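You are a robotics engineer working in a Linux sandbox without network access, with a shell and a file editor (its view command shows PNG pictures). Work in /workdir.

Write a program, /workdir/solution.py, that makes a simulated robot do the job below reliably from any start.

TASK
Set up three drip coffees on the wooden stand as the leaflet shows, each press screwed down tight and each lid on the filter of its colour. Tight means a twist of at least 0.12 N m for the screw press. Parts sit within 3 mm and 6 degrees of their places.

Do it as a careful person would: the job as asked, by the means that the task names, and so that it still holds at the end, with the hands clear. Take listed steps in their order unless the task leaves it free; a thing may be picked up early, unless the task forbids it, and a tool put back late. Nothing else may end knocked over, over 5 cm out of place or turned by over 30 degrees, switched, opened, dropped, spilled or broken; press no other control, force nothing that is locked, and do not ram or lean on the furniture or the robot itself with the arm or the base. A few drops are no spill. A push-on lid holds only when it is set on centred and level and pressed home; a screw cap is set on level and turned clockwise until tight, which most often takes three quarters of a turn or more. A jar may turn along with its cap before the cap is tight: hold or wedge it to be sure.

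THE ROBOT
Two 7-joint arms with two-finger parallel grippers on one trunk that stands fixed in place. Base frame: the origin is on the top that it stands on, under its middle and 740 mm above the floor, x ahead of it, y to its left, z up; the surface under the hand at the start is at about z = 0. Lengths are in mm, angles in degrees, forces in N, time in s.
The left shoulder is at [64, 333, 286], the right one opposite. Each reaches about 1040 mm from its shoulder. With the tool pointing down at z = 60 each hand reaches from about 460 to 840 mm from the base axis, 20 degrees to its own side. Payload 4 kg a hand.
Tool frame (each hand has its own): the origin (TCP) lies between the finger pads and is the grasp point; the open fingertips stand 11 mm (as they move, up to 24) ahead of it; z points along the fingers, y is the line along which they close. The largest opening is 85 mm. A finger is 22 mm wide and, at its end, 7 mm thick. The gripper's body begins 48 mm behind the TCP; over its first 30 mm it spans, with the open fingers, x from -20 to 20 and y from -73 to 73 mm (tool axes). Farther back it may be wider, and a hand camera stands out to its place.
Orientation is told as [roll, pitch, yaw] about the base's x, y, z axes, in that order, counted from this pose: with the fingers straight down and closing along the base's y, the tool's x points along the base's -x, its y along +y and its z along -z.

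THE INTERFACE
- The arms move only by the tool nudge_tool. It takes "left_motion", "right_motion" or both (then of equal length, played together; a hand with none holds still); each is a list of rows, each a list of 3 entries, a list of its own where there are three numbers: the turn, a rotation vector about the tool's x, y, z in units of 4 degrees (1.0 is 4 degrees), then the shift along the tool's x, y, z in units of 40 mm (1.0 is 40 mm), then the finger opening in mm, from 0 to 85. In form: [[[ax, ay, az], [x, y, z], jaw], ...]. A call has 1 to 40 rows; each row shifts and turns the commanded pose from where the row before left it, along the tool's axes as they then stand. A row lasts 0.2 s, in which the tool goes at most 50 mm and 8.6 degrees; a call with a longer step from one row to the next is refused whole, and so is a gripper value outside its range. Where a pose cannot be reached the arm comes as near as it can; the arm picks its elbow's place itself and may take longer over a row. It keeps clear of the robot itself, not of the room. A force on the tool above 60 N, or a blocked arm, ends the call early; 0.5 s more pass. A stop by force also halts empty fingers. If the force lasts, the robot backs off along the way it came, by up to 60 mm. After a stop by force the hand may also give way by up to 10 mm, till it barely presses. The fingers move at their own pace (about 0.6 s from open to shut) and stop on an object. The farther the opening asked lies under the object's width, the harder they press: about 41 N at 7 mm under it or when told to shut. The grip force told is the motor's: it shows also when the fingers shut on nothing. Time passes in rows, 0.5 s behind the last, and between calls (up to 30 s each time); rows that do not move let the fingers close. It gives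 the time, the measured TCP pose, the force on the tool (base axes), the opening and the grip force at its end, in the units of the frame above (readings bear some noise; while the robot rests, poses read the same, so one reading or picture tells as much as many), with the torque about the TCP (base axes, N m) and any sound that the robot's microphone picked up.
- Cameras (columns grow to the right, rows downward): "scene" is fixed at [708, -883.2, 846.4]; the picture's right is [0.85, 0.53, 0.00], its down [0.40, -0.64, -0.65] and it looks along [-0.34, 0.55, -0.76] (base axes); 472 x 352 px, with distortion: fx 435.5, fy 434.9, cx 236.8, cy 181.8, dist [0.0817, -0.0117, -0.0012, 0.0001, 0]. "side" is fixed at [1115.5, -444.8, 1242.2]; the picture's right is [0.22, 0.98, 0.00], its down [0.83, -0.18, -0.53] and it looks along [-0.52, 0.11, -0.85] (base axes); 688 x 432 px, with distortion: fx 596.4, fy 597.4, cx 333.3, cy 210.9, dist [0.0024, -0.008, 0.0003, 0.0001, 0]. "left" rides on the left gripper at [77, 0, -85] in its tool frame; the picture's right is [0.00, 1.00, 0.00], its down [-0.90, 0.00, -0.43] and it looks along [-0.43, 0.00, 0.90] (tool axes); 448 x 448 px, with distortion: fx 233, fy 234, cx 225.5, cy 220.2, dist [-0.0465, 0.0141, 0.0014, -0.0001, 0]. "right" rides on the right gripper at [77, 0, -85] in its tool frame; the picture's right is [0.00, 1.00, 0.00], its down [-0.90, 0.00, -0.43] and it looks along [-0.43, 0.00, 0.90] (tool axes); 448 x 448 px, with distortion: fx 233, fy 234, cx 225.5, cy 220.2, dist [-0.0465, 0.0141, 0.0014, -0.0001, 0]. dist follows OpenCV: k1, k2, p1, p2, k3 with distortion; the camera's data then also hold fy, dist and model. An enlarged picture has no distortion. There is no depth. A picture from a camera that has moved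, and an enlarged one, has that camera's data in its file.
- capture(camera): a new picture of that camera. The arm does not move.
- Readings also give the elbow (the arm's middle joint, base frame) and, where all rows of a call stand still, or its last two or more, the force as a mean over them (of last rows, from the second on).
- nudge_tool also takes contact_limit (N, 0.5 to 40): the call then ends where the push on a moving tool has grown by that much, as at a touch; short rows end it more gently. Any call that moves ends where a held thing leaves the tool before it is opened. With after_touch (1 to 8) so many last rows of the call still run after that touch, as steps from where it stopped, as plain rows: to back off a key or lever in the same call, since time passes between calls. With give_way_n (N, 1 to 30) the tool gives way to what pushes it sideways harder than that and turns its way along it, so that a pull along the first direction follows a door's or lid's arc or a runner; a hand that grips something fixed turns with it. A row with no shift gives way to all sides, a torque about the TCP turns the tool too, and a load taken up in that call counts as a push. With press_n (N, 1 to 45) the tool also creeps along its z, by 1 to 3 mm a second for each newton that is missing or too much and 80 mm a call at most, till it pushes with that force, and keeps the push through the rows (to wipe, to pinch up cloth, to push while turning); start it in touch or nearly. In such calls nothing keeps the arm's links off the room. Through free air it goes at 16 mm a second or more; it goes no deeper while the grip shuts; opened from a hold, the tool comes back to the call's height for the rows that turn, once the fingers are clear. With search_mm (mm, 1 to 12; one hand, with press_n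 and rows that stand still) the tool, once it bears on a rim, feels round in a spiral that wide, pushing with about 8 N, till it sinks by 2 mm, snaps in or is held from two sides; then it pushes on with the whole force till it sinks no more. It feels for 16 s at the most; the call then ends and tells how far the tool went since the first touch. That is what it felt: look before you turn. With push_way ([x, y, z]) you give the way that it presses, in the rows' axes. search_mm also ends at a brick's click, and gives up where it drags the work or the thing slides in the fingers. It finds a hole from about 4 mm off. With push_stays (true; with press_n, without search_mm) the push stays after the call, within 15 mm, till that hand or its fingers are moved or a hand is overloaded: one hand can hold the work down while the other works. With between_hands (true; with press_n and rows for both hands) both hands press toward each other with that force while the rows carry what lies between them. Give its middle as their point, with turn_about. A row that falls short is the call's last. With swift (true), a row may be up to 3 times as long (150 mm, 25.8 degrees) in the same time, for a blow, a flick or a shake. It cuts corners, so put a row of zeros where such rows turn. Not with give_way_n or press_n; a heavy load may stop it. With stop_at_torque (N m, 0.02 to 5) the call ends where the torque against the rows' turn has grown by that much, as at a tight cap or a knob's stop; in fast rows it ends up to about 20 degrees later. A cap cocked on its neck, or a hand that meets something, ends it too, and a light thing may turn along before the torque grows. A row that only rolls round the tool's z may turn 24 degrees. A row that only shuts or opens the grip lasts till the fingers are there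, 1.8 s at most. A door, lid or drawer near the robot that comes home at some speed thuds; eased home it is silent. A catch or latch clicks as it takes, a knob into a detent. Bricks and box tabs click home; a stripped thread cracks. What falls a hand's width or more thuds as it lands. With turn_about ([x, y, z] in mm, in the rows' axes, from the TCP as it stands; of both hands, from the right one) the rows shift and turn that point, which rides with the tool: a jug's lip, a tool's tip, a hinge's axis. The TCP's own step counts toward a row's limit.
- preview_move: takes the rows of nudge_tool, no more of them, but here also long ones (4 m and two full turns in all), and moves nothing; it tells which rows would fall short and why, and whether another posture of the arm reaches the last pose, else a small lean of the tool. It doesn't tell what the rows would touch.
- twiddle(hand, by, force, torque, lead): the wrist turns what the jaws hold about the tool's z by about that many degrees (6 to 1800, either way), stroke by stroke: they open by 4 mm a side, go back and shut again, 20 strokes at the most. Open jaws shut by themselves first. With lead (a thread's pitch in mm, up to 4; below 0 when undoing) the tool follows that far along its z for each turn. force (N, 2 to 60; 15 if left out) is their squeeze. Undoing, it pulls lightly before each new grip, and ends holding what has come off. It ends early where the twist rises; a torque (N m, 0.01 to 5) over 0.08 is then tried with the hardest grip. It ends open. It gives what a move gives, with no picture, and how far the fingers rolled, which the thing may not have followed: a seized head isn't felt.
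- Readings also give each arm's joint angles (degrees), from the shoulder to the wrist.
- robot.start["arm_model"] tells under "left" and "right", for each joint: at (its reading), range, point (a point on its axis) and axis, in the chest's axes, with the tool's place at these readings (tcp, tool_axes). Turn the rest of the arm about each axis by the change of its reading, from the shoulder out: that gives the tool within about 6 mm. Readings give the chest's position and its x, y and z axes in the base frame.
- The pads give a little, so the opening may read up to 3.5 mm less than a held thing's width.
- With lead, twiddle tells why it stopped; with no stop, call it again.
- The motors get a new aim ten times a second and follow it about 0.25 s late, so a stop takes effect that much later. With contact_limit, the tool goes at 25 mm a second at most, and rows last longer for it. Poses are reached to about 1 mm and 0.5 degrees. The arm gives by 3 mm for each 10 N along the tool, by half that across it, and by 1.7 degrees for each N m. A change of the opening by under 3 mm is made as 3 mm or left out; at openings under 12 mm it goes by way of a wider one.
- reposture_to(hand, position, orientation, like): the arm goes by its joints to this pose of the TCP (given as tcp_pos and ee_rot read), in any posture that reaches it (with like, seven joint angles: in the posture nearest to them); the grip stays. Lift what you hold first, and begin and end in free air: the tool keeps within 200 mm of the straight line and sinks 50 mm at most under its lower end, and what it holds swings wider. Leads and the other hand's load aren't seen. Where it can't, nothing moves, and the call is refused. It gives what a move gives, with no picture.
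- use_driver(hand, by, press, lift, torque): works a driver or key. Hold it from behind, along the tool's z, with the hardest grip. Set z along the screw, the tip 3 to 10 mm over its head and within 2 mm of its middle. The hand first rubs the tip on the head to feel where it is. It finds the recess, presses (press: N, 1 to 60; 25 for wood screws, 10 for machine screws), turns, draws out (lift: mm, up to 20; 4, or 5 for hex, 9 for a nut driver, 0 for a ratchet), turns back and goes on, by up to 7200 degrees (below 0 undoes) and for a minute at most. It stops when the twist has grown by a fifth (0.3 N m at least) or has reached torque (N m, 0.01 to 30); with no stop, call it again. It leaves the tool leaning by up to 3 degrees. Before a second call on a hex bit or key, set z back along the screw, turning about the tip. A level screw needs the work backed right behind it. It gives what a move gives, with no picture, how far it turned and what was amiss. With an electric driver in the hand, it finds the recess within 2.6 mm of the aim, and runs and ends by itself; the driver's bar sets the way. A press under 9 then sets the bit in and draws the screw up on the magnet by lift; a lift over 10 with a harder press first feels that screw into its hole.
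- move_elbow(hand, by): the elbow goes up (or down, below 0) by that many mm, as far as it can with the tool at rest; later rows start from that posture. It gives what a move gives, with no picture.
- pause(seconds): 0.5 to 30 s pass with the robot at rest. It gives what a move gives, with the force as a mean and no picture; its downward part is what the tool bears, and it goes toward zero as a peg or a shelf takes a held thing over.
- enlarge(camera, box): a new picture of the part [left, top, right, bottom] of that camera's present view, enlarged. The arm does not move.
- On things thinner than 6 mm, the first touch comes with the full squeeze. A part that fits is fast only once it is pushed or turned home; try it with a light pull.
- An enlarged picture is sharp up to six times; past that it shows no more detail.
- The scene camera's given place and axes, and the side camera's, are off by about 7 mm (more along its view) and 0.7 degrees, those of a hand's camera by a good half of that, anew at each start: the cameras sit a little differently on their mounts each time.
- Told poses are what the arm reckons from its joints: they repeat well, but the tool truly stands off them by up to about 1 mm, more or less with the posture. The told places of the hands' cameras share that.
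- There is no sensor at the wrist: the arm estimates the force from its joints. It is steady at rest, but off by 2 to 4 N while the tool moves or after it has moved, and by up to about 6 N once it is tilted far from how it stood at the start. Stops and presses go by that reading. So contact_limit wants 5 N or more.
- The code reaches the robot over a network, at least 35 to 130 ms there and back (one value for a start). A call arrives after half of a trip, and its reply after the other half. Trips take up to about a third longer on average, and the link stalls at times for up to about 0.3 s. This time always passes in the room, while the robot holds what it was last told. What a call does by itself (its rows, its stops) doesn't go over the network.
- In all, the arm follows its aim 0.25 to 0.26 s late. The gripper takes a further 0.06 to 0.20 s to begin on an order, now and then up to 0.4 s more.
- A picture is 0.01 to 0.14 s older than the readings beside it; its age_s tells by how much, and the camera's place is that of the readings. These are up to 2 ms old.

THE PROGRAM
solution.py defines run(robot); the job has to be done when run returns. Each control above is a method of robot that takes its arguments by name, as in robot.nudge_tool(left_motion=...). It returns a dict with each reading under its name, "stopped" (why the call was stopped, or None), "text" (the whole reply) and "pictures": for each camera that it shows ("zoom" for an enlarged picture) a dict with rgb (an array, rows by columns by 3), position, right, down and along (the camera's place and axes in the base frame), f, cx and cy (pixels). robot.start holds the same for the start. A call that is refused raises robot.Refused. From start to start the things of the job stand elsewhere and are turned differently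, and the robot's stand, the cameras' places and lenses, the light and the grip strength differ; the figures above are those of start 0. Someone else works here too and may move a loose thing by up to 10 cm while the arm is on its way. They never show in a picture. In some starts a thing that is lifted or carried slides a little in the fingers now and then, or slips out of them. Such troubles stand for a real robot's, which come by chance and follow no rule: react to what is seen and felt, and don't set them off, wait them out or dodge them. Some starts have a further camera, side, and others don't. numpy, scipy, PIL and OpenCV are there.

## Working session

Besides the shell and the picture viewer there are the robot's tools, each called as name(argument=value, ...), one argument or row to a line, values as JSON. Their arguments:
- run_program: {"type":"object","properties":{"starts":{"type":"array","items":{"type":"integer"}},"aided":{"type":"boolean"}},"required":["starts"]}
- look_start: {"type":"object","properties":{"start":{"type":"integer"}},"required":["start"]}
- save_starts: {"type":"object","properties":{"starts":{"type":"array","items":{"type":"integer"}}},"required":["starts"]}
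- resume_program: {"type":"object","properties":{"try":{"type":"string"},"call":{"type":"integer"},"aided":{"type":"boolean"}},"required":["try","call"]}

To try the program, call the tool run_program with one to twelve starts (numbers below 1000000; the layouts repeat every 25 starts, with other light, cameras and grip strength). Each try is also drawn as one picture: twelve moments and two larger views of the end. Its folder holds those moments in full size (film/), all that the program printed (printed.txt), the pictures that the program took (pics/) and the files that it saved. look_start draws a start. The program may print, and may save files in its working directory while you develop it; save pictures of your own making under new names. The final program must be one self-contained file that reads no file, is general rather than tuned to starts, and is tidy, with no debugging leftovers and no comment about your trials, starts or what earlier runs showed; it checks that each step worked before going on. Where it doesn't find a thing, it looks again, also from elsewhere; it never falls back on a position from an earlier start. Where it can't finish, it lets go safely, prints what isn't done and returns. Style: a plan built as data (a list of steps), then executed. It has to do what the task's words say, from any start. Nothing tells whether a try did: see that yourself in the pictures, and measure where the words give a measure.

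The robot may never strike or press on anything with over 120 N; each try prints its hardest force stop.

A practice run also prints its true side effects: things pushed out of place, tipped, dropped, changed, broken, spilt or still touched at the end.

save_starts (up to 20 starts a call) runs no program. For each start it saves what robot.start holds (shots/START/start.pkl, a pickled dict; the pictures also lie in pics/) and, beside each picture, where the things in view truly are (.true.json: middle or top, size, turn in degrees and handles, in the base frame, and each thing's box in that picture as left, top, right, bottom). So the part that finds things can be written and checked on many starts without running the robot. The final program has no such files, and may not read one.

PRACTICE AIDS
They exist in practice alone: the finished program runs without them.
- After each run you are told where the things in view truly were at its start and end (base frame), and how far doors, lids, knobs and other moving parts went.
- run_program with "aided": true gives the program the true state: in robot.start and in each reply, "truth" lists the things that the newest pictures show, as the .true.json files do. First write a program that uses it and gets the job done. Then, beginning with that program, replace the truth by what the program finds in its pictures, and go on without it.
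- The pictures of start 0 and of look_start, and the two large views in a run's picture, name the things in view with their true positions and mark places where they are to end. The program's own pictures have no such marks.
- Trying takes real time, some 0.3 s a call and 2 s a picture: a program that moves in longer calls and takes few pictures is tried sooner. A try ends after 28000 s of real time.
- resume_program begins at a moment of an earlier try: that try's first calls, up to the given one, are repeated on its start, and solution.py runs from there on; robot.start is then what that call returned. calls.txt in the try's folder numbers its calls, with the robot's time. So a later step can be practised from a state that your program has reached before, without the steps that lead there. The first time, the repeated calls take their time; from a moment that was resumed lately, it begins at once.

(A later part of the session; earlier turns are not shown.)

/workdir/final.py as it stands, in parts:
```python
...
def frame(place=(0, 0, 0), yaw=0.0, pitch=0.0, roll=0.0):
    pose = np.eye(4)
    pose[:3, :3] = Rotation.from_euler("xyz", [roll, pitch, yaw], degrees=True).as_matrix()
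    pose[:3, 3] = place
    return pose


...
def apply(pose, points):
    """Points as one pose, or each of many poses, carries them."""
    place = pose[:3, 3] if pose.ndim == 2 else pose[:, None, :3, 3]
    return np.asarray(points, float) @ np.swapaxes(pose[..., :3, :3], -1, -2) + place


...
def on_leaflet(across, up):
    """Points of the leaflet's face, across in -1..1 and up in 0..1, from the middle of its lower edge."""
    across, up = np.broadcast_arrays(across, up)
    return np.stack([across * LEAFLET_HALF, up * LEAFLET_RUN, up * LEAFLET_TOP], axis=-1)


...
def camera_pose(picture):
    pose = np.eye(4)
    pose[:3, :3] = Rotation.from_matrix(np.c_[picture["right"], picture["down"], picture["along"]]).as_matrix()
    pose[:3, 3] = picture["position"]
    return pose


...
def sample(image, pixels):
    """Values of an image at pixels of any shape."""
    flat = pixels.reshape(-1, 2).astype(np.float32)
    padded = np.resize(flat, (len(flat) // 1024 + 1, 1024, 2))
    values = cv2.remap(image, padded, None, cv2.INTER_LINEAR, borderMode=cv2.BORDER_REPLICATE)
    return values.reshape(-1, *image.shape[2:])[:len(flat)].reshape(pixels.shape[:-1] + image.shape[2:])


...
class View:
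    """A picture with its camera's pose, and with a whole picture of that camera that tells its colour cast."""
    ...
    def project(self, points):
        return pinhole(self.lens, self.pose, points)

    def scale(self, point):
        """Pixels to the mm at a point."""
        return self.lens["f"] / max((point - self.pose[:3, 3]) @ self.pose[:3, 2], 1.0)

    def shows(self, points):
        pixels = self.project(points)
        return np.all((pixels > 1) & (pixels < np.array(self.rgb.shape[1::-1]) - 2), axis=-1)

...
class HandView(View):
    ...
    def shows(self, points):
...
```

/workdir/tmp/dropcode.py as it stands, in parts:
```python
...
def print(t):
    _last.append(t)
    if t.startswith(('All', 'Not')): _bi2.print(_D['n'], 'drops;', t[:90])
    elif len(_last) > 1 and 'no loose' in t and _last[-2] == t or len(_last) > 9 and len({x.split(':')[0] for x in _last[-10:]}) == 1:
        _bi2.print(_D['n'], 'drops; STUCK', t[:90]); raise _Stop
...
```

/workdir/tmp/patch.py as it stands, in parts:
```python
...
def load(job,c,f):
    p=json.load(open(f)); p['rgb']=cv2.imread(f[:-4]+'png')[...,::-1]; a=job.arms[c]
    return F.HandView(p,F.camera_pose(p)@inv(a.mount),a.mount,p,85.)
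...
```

View /workdir/runs/047_start323/film.png

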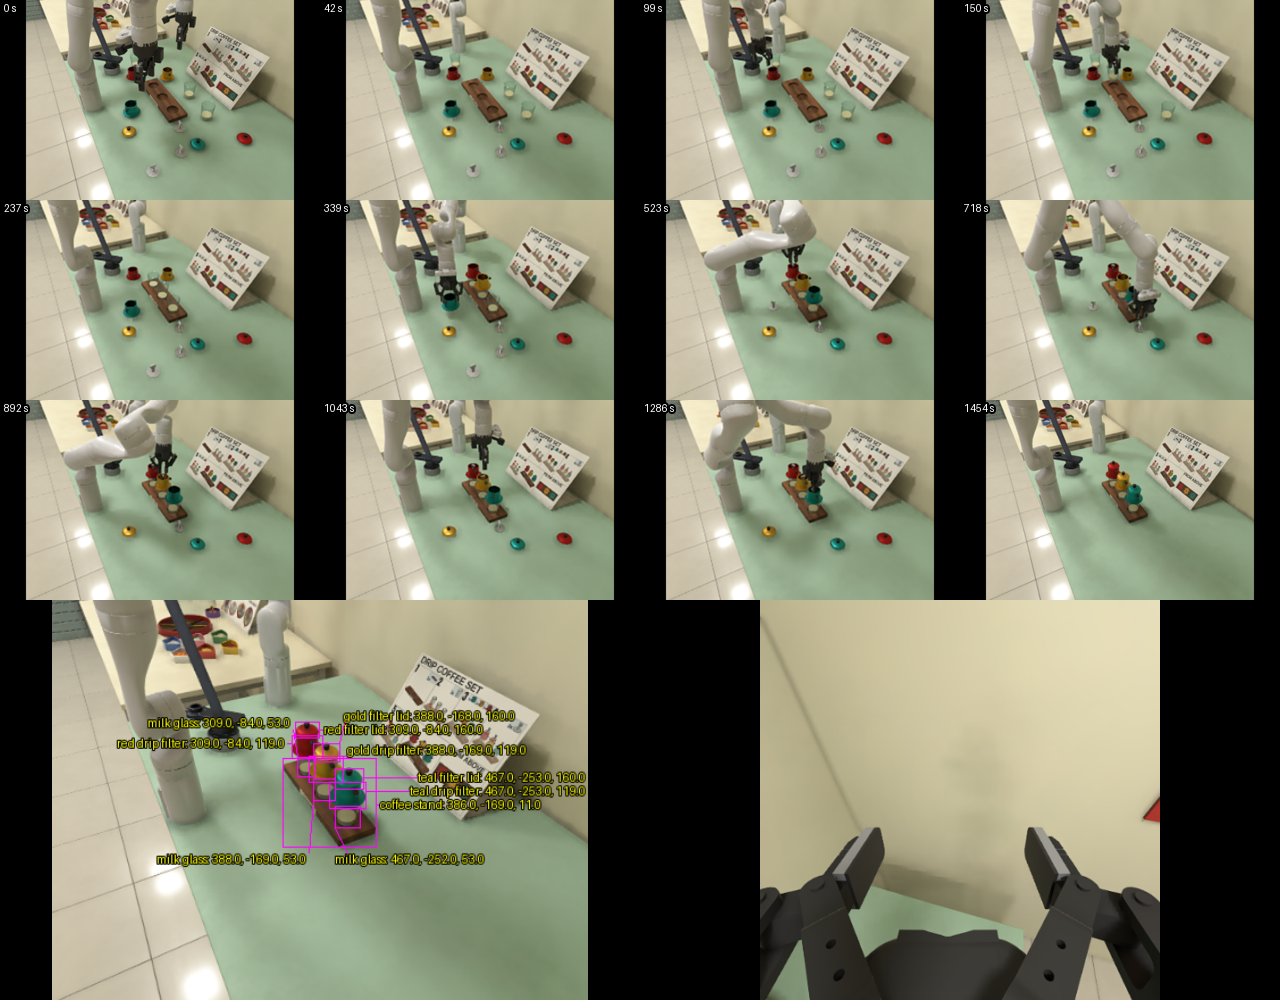

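```bash
cd /workdir && head -c 1 /dev/null; sed -n 1,19p src/p2_see.py; sed -n 136,190p src/p2_see.py; sed -n 413,486p src/p2_see.py
```

```text
# ------------------------------------------------------------------ the parts

def ring(radius, height, centre=(0.0, 0.0), count=60, first=0.0):
    """Points and tangents along a level circle."""
    a = np.radians(first + np.linspace(0, 360, count, endpoint=False))
    return np.c_[centre[0] + radius * np.cos(a), centre[1] + radius * np.sin(a), np.full(count, height),
                 -np.sin(a), np.cos(a), np.zeros(count)]


def stroke(a, b, count=20):
    """Points and tangents along a line, short of its ends."""
    way = np.subtract(b, a)
    return np.c_[a + np.linspace(0.12, 0.88, count)[:, None] * way, np.tile(unit(way), (count, 1))]


def outline(corners, count=20):
    return np.vstack([stroke(a, b, count) for a, b in zip(corners, corners[1:] + corners[:1])])



def camera_pose(picture):
    pose = np.eye(4)
    pose[:3, :3] = Rotation.from_matrix(np.c_[picture["right"], picture["down"], picture["along"]]).as_matrix()
    pose[:3, 3] = picture["position"]
    return pose


def pinhole(lens, pose, points):
    """Pixels of points for a camera at this pose; far outside the picture for those it cannot show."""
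    local = (points - pose[:3, 3]) @ pose[:3, :3]
    depth = np.maximum(local[..., 2], 1e-3)
    x, y = np.clip(local[..., 0] / depth, -2, 2), np.clip(local[..., 1] / depth, -2, 2)
    k1, k2, p1, p2, _ = lens.get("dist", (0, 0, 0, 0, 0))
    rr = x * x + y * y
    bulge = 1 + k1 * rr + k2 * rr * rr
    x, y = x * bulge + 2 * p1 * x * y + p2 * (rr + 2 * x * x), y * bulge + 2 * p2 * x * y + p1 * (rr + 2 * y * y)
    return np.stack([lens["cx"] + lens["f"] * x, lens["cy"] + lens.get("fy", lens["f"]) * y], axis=-1)


def sample(image, pixels):
    """Values of an image at pixels of any shape."""
    flat = pixels.reshape(-1, 2).astype(np.float32)
    padded = np.resize(flat, (len(flat) // 1024 + 1, 1024, 2))
    values = cv2.remap(image, padded, None, cv2.INTER_LINEAR, borderMode=cv2.BORDER_REPLICATE)
    return values.reshape(-1, *image.shape[2:])[:len(flat)].reshape(pixels.shape[:-1] + image.shape[2:])


def closed(image, radius):
    """The image with its dark spots up to this radius filled in."""
    disc = cv2.getStructuringElement(cv2.MORPH_ELLIPSE, (2 * int(radius) + 1,) * 2)
    return cv2.morphologyEx(image, cv2.MORPH_CLOSE, disc)


def hues(rgb):
    """Each pixel's red and blue against its green, as logarithms, and its brightness."""
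    shade = cv2.GaussianBlur(rgb.astype(np.float32), (0, 0), 0.6) + 2
    return np.log(shade[..., 0] / shade[..., 1]), np.log(shade[..., 2] / shade[..., 1]), shade.max(axis=2)


def table_colour(rgb, otherwise=(-0.15, -0.18, 165.0)):
    """The hues of the green table in a picture, if enough of it shows."""
    red, blue, light = hues(rgb)
    green = (abs(red + blue + 0.35) < 0.12) & (abs(red - blue) < 0.4) & (light > 60)
    return [np.median(values[green]) for values in (red, blue, light)] if green.mean() > 0.05 else otherwise


def colour_masks(rgb, table):
    """Which pixels look like which material; hues are taken relative to the table's."""
    red, blue, light = hues(rgb)
    red, blue, light = red - table[0], blue - table[1], light / table[2]
    masks = {"table": (abs(red) < 0.075) & (abs(blue) < 0.15) & (light > 0.35),
             "red": (red > 0.7) & (blue > -0.3) & (light > 0.15),
             "gold": (red > 0.2) & (blue < -0.5) & (light > 0.25),
             "teal": (red < -0.35) & (light > 0.15),
    return [place for _, place in sorted(patches, key=FIRST, reverse=True)]


def votes(views, mask, points):
    """From -1 to 1, how surely the views show a material at these points."""
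    shown = [view.TRUST * view.shows(points) for view in views]
    return sum(seen * (2 * view.look_up(mask, points) - 1) for view, seen in zip(views, shown)) / (sum(shown) + 0.3)


def find_layout(views, probes):
    """The pose on the table at which probes (mask, weight, level points) agree best with the views, and how well."""
    xs, ys, rough = 350 + span(800, 8), span(960, 8), []
    layers = [weight * votes(views, mask, level_grid(xs, ys, points[0][2])) for mask, weight, points in probes]
    for yaw in range(0, 360, 4):
        score = 0
        for layer, (_, _, points) in zip(layers, probes):
            half = int(norm(points, axis=1).max() / 8) + 1
            kernel = np.zeros((2 * half + 1, 2 * half + 1))
            cells = np.round(apply(frame(yaw=yaw), points)[:, :2] / 8).astype(int) + half
            np.add.at(kernel, (cells[:, 1], cells[:, 0]), 1 / len(points))
            score = score + cv2.filter2D(layer, -1, kernel, borderType=cv2.BORDER_CONSTANT)
        row, column = np.unravel_index(score.argmax(), score.shape)
        rough.append((score[row, column], xs[column], ys[row], yaw))
    _, x, y, yaw = max(rough)
    poses = grid_of_poses(frame((x, y, 0), yaw), span(15, 3), span(15, 3), yaw=span(4, 1))
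    scores = sum(weight * votes(views, mask, apply(poses, points)).mean(axis=1) for mask, weight, points in probes)
    return poses[scores.argmax()], scores.max() / sum(abs(weight) for _, weight, _ in probes)


def find_stand(views):
    """The stand's likeliest pose, and how well it agrees with the views."""
    x, y = STAND_HALF
    return find_layout(views, [("wood", 1, outline(rectangle(x - 8, y - 8, STAND_TOP))[:, :3]),
                               ("wood", -1, outline(rectangle(x + 18, y + 18, STAND_TOP / 2))[:, :3])])


def fit_stand(view, guess, hiders):
    """The stand's exact pose near a guess, and the share of its edges that agree."""
    edges = visible_edges(view, STAND_EDGES, guess, hiders)
    if len(edges) < 60:
        return guess, 0.0
    rough = best_match(view, edges[::2], grid_of_poses(guess, span(20, 2), span(20, 2), yaw=span(6, 1)), 1.2)
    pose, agreement = fit_edges(view, edges, rough, np.array([20, 20, 0.5, 0.1, 0.1, 5]), (4, 2.5, 2.5))
    return level(pose, 0), agreement


def find_leaflet(views):
    """The leaflet, by its print and by the table's edge behind it; None if it does not show."""
    def row(left, right, up, back=0):
        return on_leaflet(np.linspace(left, right, 30), up) + [0, back, 0]

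    pose, agreement = find_layout(views, [
        ("print", 1, row(0.3, 0.91, 0.17)), ("print", 1, row(0.3, 0.91, 0.245)), ("print", 1, row(-0.33, 0.15, 0.14)),
        ("pale", 1, row(-0.95, 0.95, 0.04)), ("pale", 1, row(0.3, 0.95, 0.33)), ("pale", 1, row(-0.95, -0.4, 0.5)),
        ("table", 1, row(-1, 1, 0, -14)), ("table", -1, row(-2.6, 2.6, 0, 260)),
        ("table", 1, np.vstack([row(-2.6, -1.5, 0, 170), row(1.5, 2.6, 0, 170)]))])
    return pose if agreement > 0.25 else None


def read_colour_order(views, leaflet):
    """The colours from left to right in the leaflet's picture from above."""
    shares = np.zeros((3, 3))
    for place, across in enumerate((0.39, 0.605, 0.825)):
        points = apply(leaflet, on_leaflet(across + span(0.06, 0.01), 0.207 + span(0.04, 0.01)[:, None]))
        for view in views:
            shares[place] += [np.mean(view.shows(points) * view.look_up(colour, points)) for colour in COLOURS]
    order = [COLOURS[k] for k in shares.argmax(axis=1)]
    return order if len(set(order)) == 3 and shares.max(axis=1).min() > 0.3 else None


# ------------------------------------------------------------------ measuring things

STANDING = np.array([20.0, 20.0, 4.0, 1.5, 1.5, 0.01])
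RESTING = np.array([20.0, 20.0, 0.5, 0.3, 0.3, 0.01])
```

```bash
cd /workdir && grep -n "open(\|pickle\|truth\|os\.\|sleep\|start [0-9]\|trial\|TODO\|debug\|print(" solution.py; python3 -m pyflakes solution.py 2>&1 | head; grep -n "#" solution.py | grep -v "^[0-9]*:# ---" | cut -c1-170 | sed 's/  */ /g' | awk -F'#' '{print "#" $NF}' | tr '\n' ' '
```

```text
1873:        print(f"Press {slot + 1} is tight, with a twist of {twist:.2f} N m.")
2093:        print(f"{words}: {trouble.args[0]}")
2108:    print("Not done: " + "; ".join(undone) if undone else "All three coffees are set up.")
python3.13: No module named pyflakes
# (radius, height) of its sharp round edges, the plainest first # (radius, height) of the body that hides edges behind it # (radius, height) of cylinders that together hold it # height of its middle over the table # rings of which only the upper half shows # (radius, height) at both ends of each straight piece of its outline # more tilt, more height # the fixed cameras are far off and known only roughly # without thin edges # without specks and glints # its rim looks the same whichever way it leans, but its holes do not # shoulder to wrist, short of the elbow's limits # between forearm and tool # of the forearm and of the last joint, either way # mm that a push of 1 N puts between the aim and the tool # but not once its camera has failed to be calibrated # the farthest out of the way first # its ways through free air since it last rested or touched a thing # what it reads with nothing to turn # things, with where its camera was # what it sees # what it can reach # its moves # Rows count from the arm's own aim, which the readings follow only to within a step of its motors. # the nearest that the two walls can be, in the leaflet's frame # of the two walls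 # a fallen part may lie right against it # on the way to and from the part # at which the fingers cross the part's axis # how far the fingertips reach past that # of the hand, from the part's x axis # fingers that would hardly reach the axis cross it higher up # of the fingers, from the part's axis # the fingers have to come along their own line # a filter's ear may lie under a finger # only for bringing a part within easier reach # how far a part is pushed, and with what opening # what a part goes on or into # of the part's foot over the table # of the part's foot under the mouth that takes it # the tool in the frame of the part # of the hand, from the part's x axis # radius to pitch # what was tried before, so that the next try differs # getting about # out of a dead end # looking # it may have knocked against these # moving parts # after trouble # words, the coffees that cannot do without it, action, its arguments # the last from a fit that has nothing to go by 
```

look_start(
  start=316,
)

```text
t: 0.0
left_tcp_pos: [453.7, -74.4, 351.7]
left_ee_rot: [0.0, 0.0, 0.0]
left_ft_force: [0.0, 0.0, 0.0]
left_wrist_torque: [0.0, 0.0, 0.0]
left_width: 85.3
left_finger_force: 0.0
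left_joint angles: [46.3, 36.8, 1.7, 46.2, -1.0, 97.0, 134.9]
left_elbow: [237.8, 151.1, 622.9]
right_tcp_pos: [452.7, -498.7, 259.2]
right_ee_rot: [0.0, -0.1, 0.1]
right_ft_force: [0.0, 0.0, 0.0]
right_wrist_torque: [0.0, 0.0, 0.0]
right_width: 85.3
right_finger_force: 0.1
right_joint angles: [7.0, 21.6, 42.9, 94.0, -15.5, 70.5, -140.9]
right_elbow: [218.9, -318.2, 675.1]
chest position: [-0.1, 0.0, 285.9]
chest axes: [[1.0, 0.0002, 0.0], [-0.0002, 1.0, 0.0], [0.0, 0.0, 1.0]]
pictures: runs/048_start316/pics/000_scene.png, runs/048_start316/pics/000_right.png, runs/048_start316/pics/000_left.png, runs/048_start316/pics/000_side.png
```

View /workdir/runs/048_start316/pics/000_side.png

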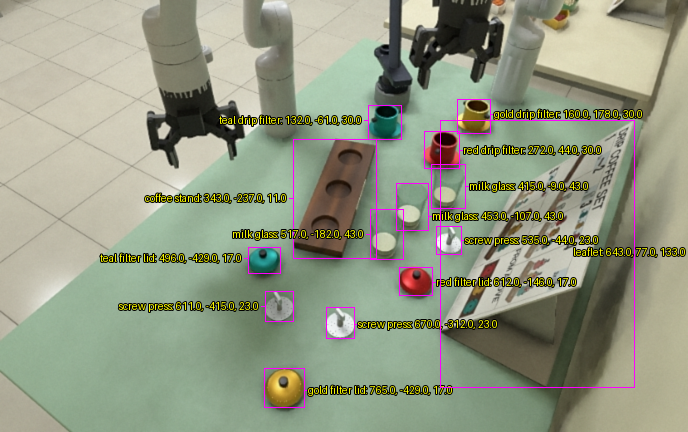

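```bash
cd /workdir && ls runs/048_start316/pics; python3 - <<'E'
import json,glob
for f in glob.glob('runs/048_start316/pics/*.json'):
    d=json.load(open(f)); print(f[-14:],list(d.keys()))
E
python3 -c "
import json;d=json.load(open('/workdir/shots/0/pics/000_side.true.json'));print(d.keys());print([t for t in d['things'] if 'stand' in t['name'] or 'leaf' in t['name']])"
```

```text
000_left.json
000_left.png
000_right.json
000_right.png
000_scene.json
000_scene.png
000_side.json
000_side.png
/000_left.json ['position', 'right', 'down', 'along', 'f', 'cx', 'cy', 'fy', 'dist', 'model', 'age_s']
000_scene.json ['position', 'right', 'down', 'along', 'f', 'cx', 'cy', 'fy', 'dist', 'model', 'age_s']
/000_side.json ['position', 'right', 'down', 'along', 'f', 'cx', 'cy', 'fy', 'dist', 'model', 'age_s']
000_right.json ['position', 'right', 'down', 'along', 'f', 'cx', 'cy', 'fy', 'dist', 'model', 'age_s']
dict_keys(['time_s', 'things'])
[{'name': 'coffee stand', 'centre': [367.0, -190.0, 11.0], 'size': [350.0, 106.0, 22.0], 'yaw': -49.0, 'tilt': 0, 'foot_top_z': [0.0, 22.0], 'box': [310, 149, 427, 272]}, {'name': 'leaflet', 'centre': [661.0, 46.0, 133.0], 'size': [420.0, 193.0, 265.0], 'yaw': -46.0, 'tilt': 0, 'foot_top_z': [0.0, 265.0], 'box': [421, 178, 607, 401]}]
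```

```bash
cd /workdir && ls runs | head -12 | tr '\n' ' '; ls pics tmp | grep -i "leaf" | head; python3 - <<'E'
import sys,glob,json; sys.path.insert(0,'/workdir')
from final import *
# the sharpest view of the leaflet among the early pictures of layout 0, laid flat
leaf=frame((661,46,0),-46)@frame((0,-96.5,0))
best=[]
for f in glob.glob('runs/00[1-9]_start0/pics/*.png'):
    p={a:(np.array(b) if isinstance(b,list) else b) for a,b in json.load(open(f[:-3]+'json')).items()} if glob.glob(f[:-3]+'json') else None
    if not p: continue
    p['rgb']=cv2.imread(f); v=View(p,camera_pose(p),p)
    pts=apply(leaf,on_leaflet(*np.meshgrid(np.linspace(-1,1,20),np.linspace(0,1,20))).reshape(-1,3))
    s=v.shows(pts)
    if s.mean()>.12: best.append((round(v.scale(pts[s].mean(axis=0)),2),round(s.mean(),2),f))
print(sorted(best)[::-1][:12])
E
```

```text
002_start0 003_start2 004_start2 005_start2 006_start2 007_start4 007_start5 007_start8 007_start9 009_start6 010_start6 011_start6 [(np.float64(0.96), np.float64(0.81), 'runs/002_start0/pics/003_zoom.png'), (np.float64(0.87), np.float64(1.0), 'runs/002_start0/pics/002_zoom.png'), (np.float64(0.65), np.float64(0.93), 'runs/002_start0/pics/001_zoom.png'), (np.float64(0.62), np.float64(0.8), 'runs/002_start0/pics/000_left.png'), (np.float64(0.48), np.float64(1.0), 'runs/002_start0/pics/000_side.png'), (np.float64(0.48), np.float64(0.2), 'runs/002_start0/pics/000_right.png'), (np.float64(0.4), np.float64(0.88), 'runs/002_start0/pics/000_scene.png')]
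```

View /workdir/runs/002_start0/pics/002_zoom.png

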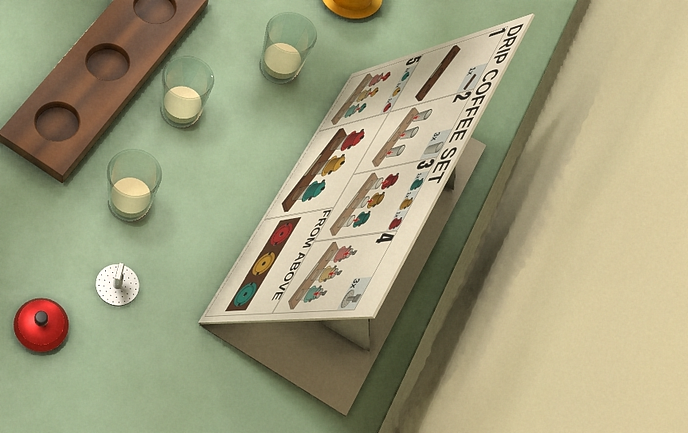

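```bash
cd /workdir && python3 - <<'E'
import sys,glob,json; sys.path.insert(0,'/workdir')
from final import *
leaf=frame((661,46,0),-46)@frame((0,-96.5,0))
best=[]
for f in glob.glob('runs/0*_start*/pics/*.png'):
    n=int(f.split('/')[1].split('start')[1])
    if n%25 or not f.endswith(('left.png','right.png')): continue
    try: p={a:(np.array(b) if isinstance(b,list) else b) for a,b in json.load(open(f[:-3]+'json')).items()}
    except Exception: continue
    p['rgb']=np.zeros((448,448,3),np.uint8); v=View(p,camera_pose(p),p)
    pts=apply(leaf,on_leaflet(*np.meshgrid(np.linspace(-1,1,20),np.linspace(0,1,20))).reshape(-1,3))
    s=v.shows(pts)
    if s.mean()>.5: best.append((round(float(v.scale(pts[s].mean(axis=0))),2),round(float(s.mean()),2),f))
print(sorted(best)[::-1][:3])
E
ls runs/002_start0/pics | tr '\n' ' '
```

```text
[(0.76, 0.78, 'runs/027_start50/pics/000_left.png'), (0.75, 0.94, 'runs/042_start200/pics/000_left.png'), (0.75, 0.84, 'runs/032_start125/pics/000_left.png')]
000_left.json 000_left.png 000_right.json 000_right.png 000_scene.json 000_scene.png 000_side.json 000_side.png 001_zoom.json 001_zoom.png 002_zoom.json 002_zoom.png 003_zoom.json 003_zoom.png 
```

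```bash
cd /workdir && python3 - <<'E'
import sys,glob,json; sys.path.insert(0,'/workdir')
from final import *
ims=[]
for f in ('runs/002_start0/pics/003_zoom.png','runs/002_start0/pics/001_zoom.png'):
    p={a:(np.array(b) if isinstance(b,list) else b) for a,b in json.load(open(f[:-3]+'json')).items()}
    p['rgb']=cv2.imread(f); v=View(p,camera_pose(p),p)
    leaf=frame((661,46,0),-46)@frame((0,-96.5,0))
    pts=apply(leaf,on_leaflet(*np.meshgrid(np.linspace(-1.05,1.05,760),np.linspace(1.05,-.08,560))))
    ims.append(sample(p['rgb'],v.project(pts)))
cv2.imwrite('tmp/o.png',np.hstack(ims))
E
```

```text
(no output)
```

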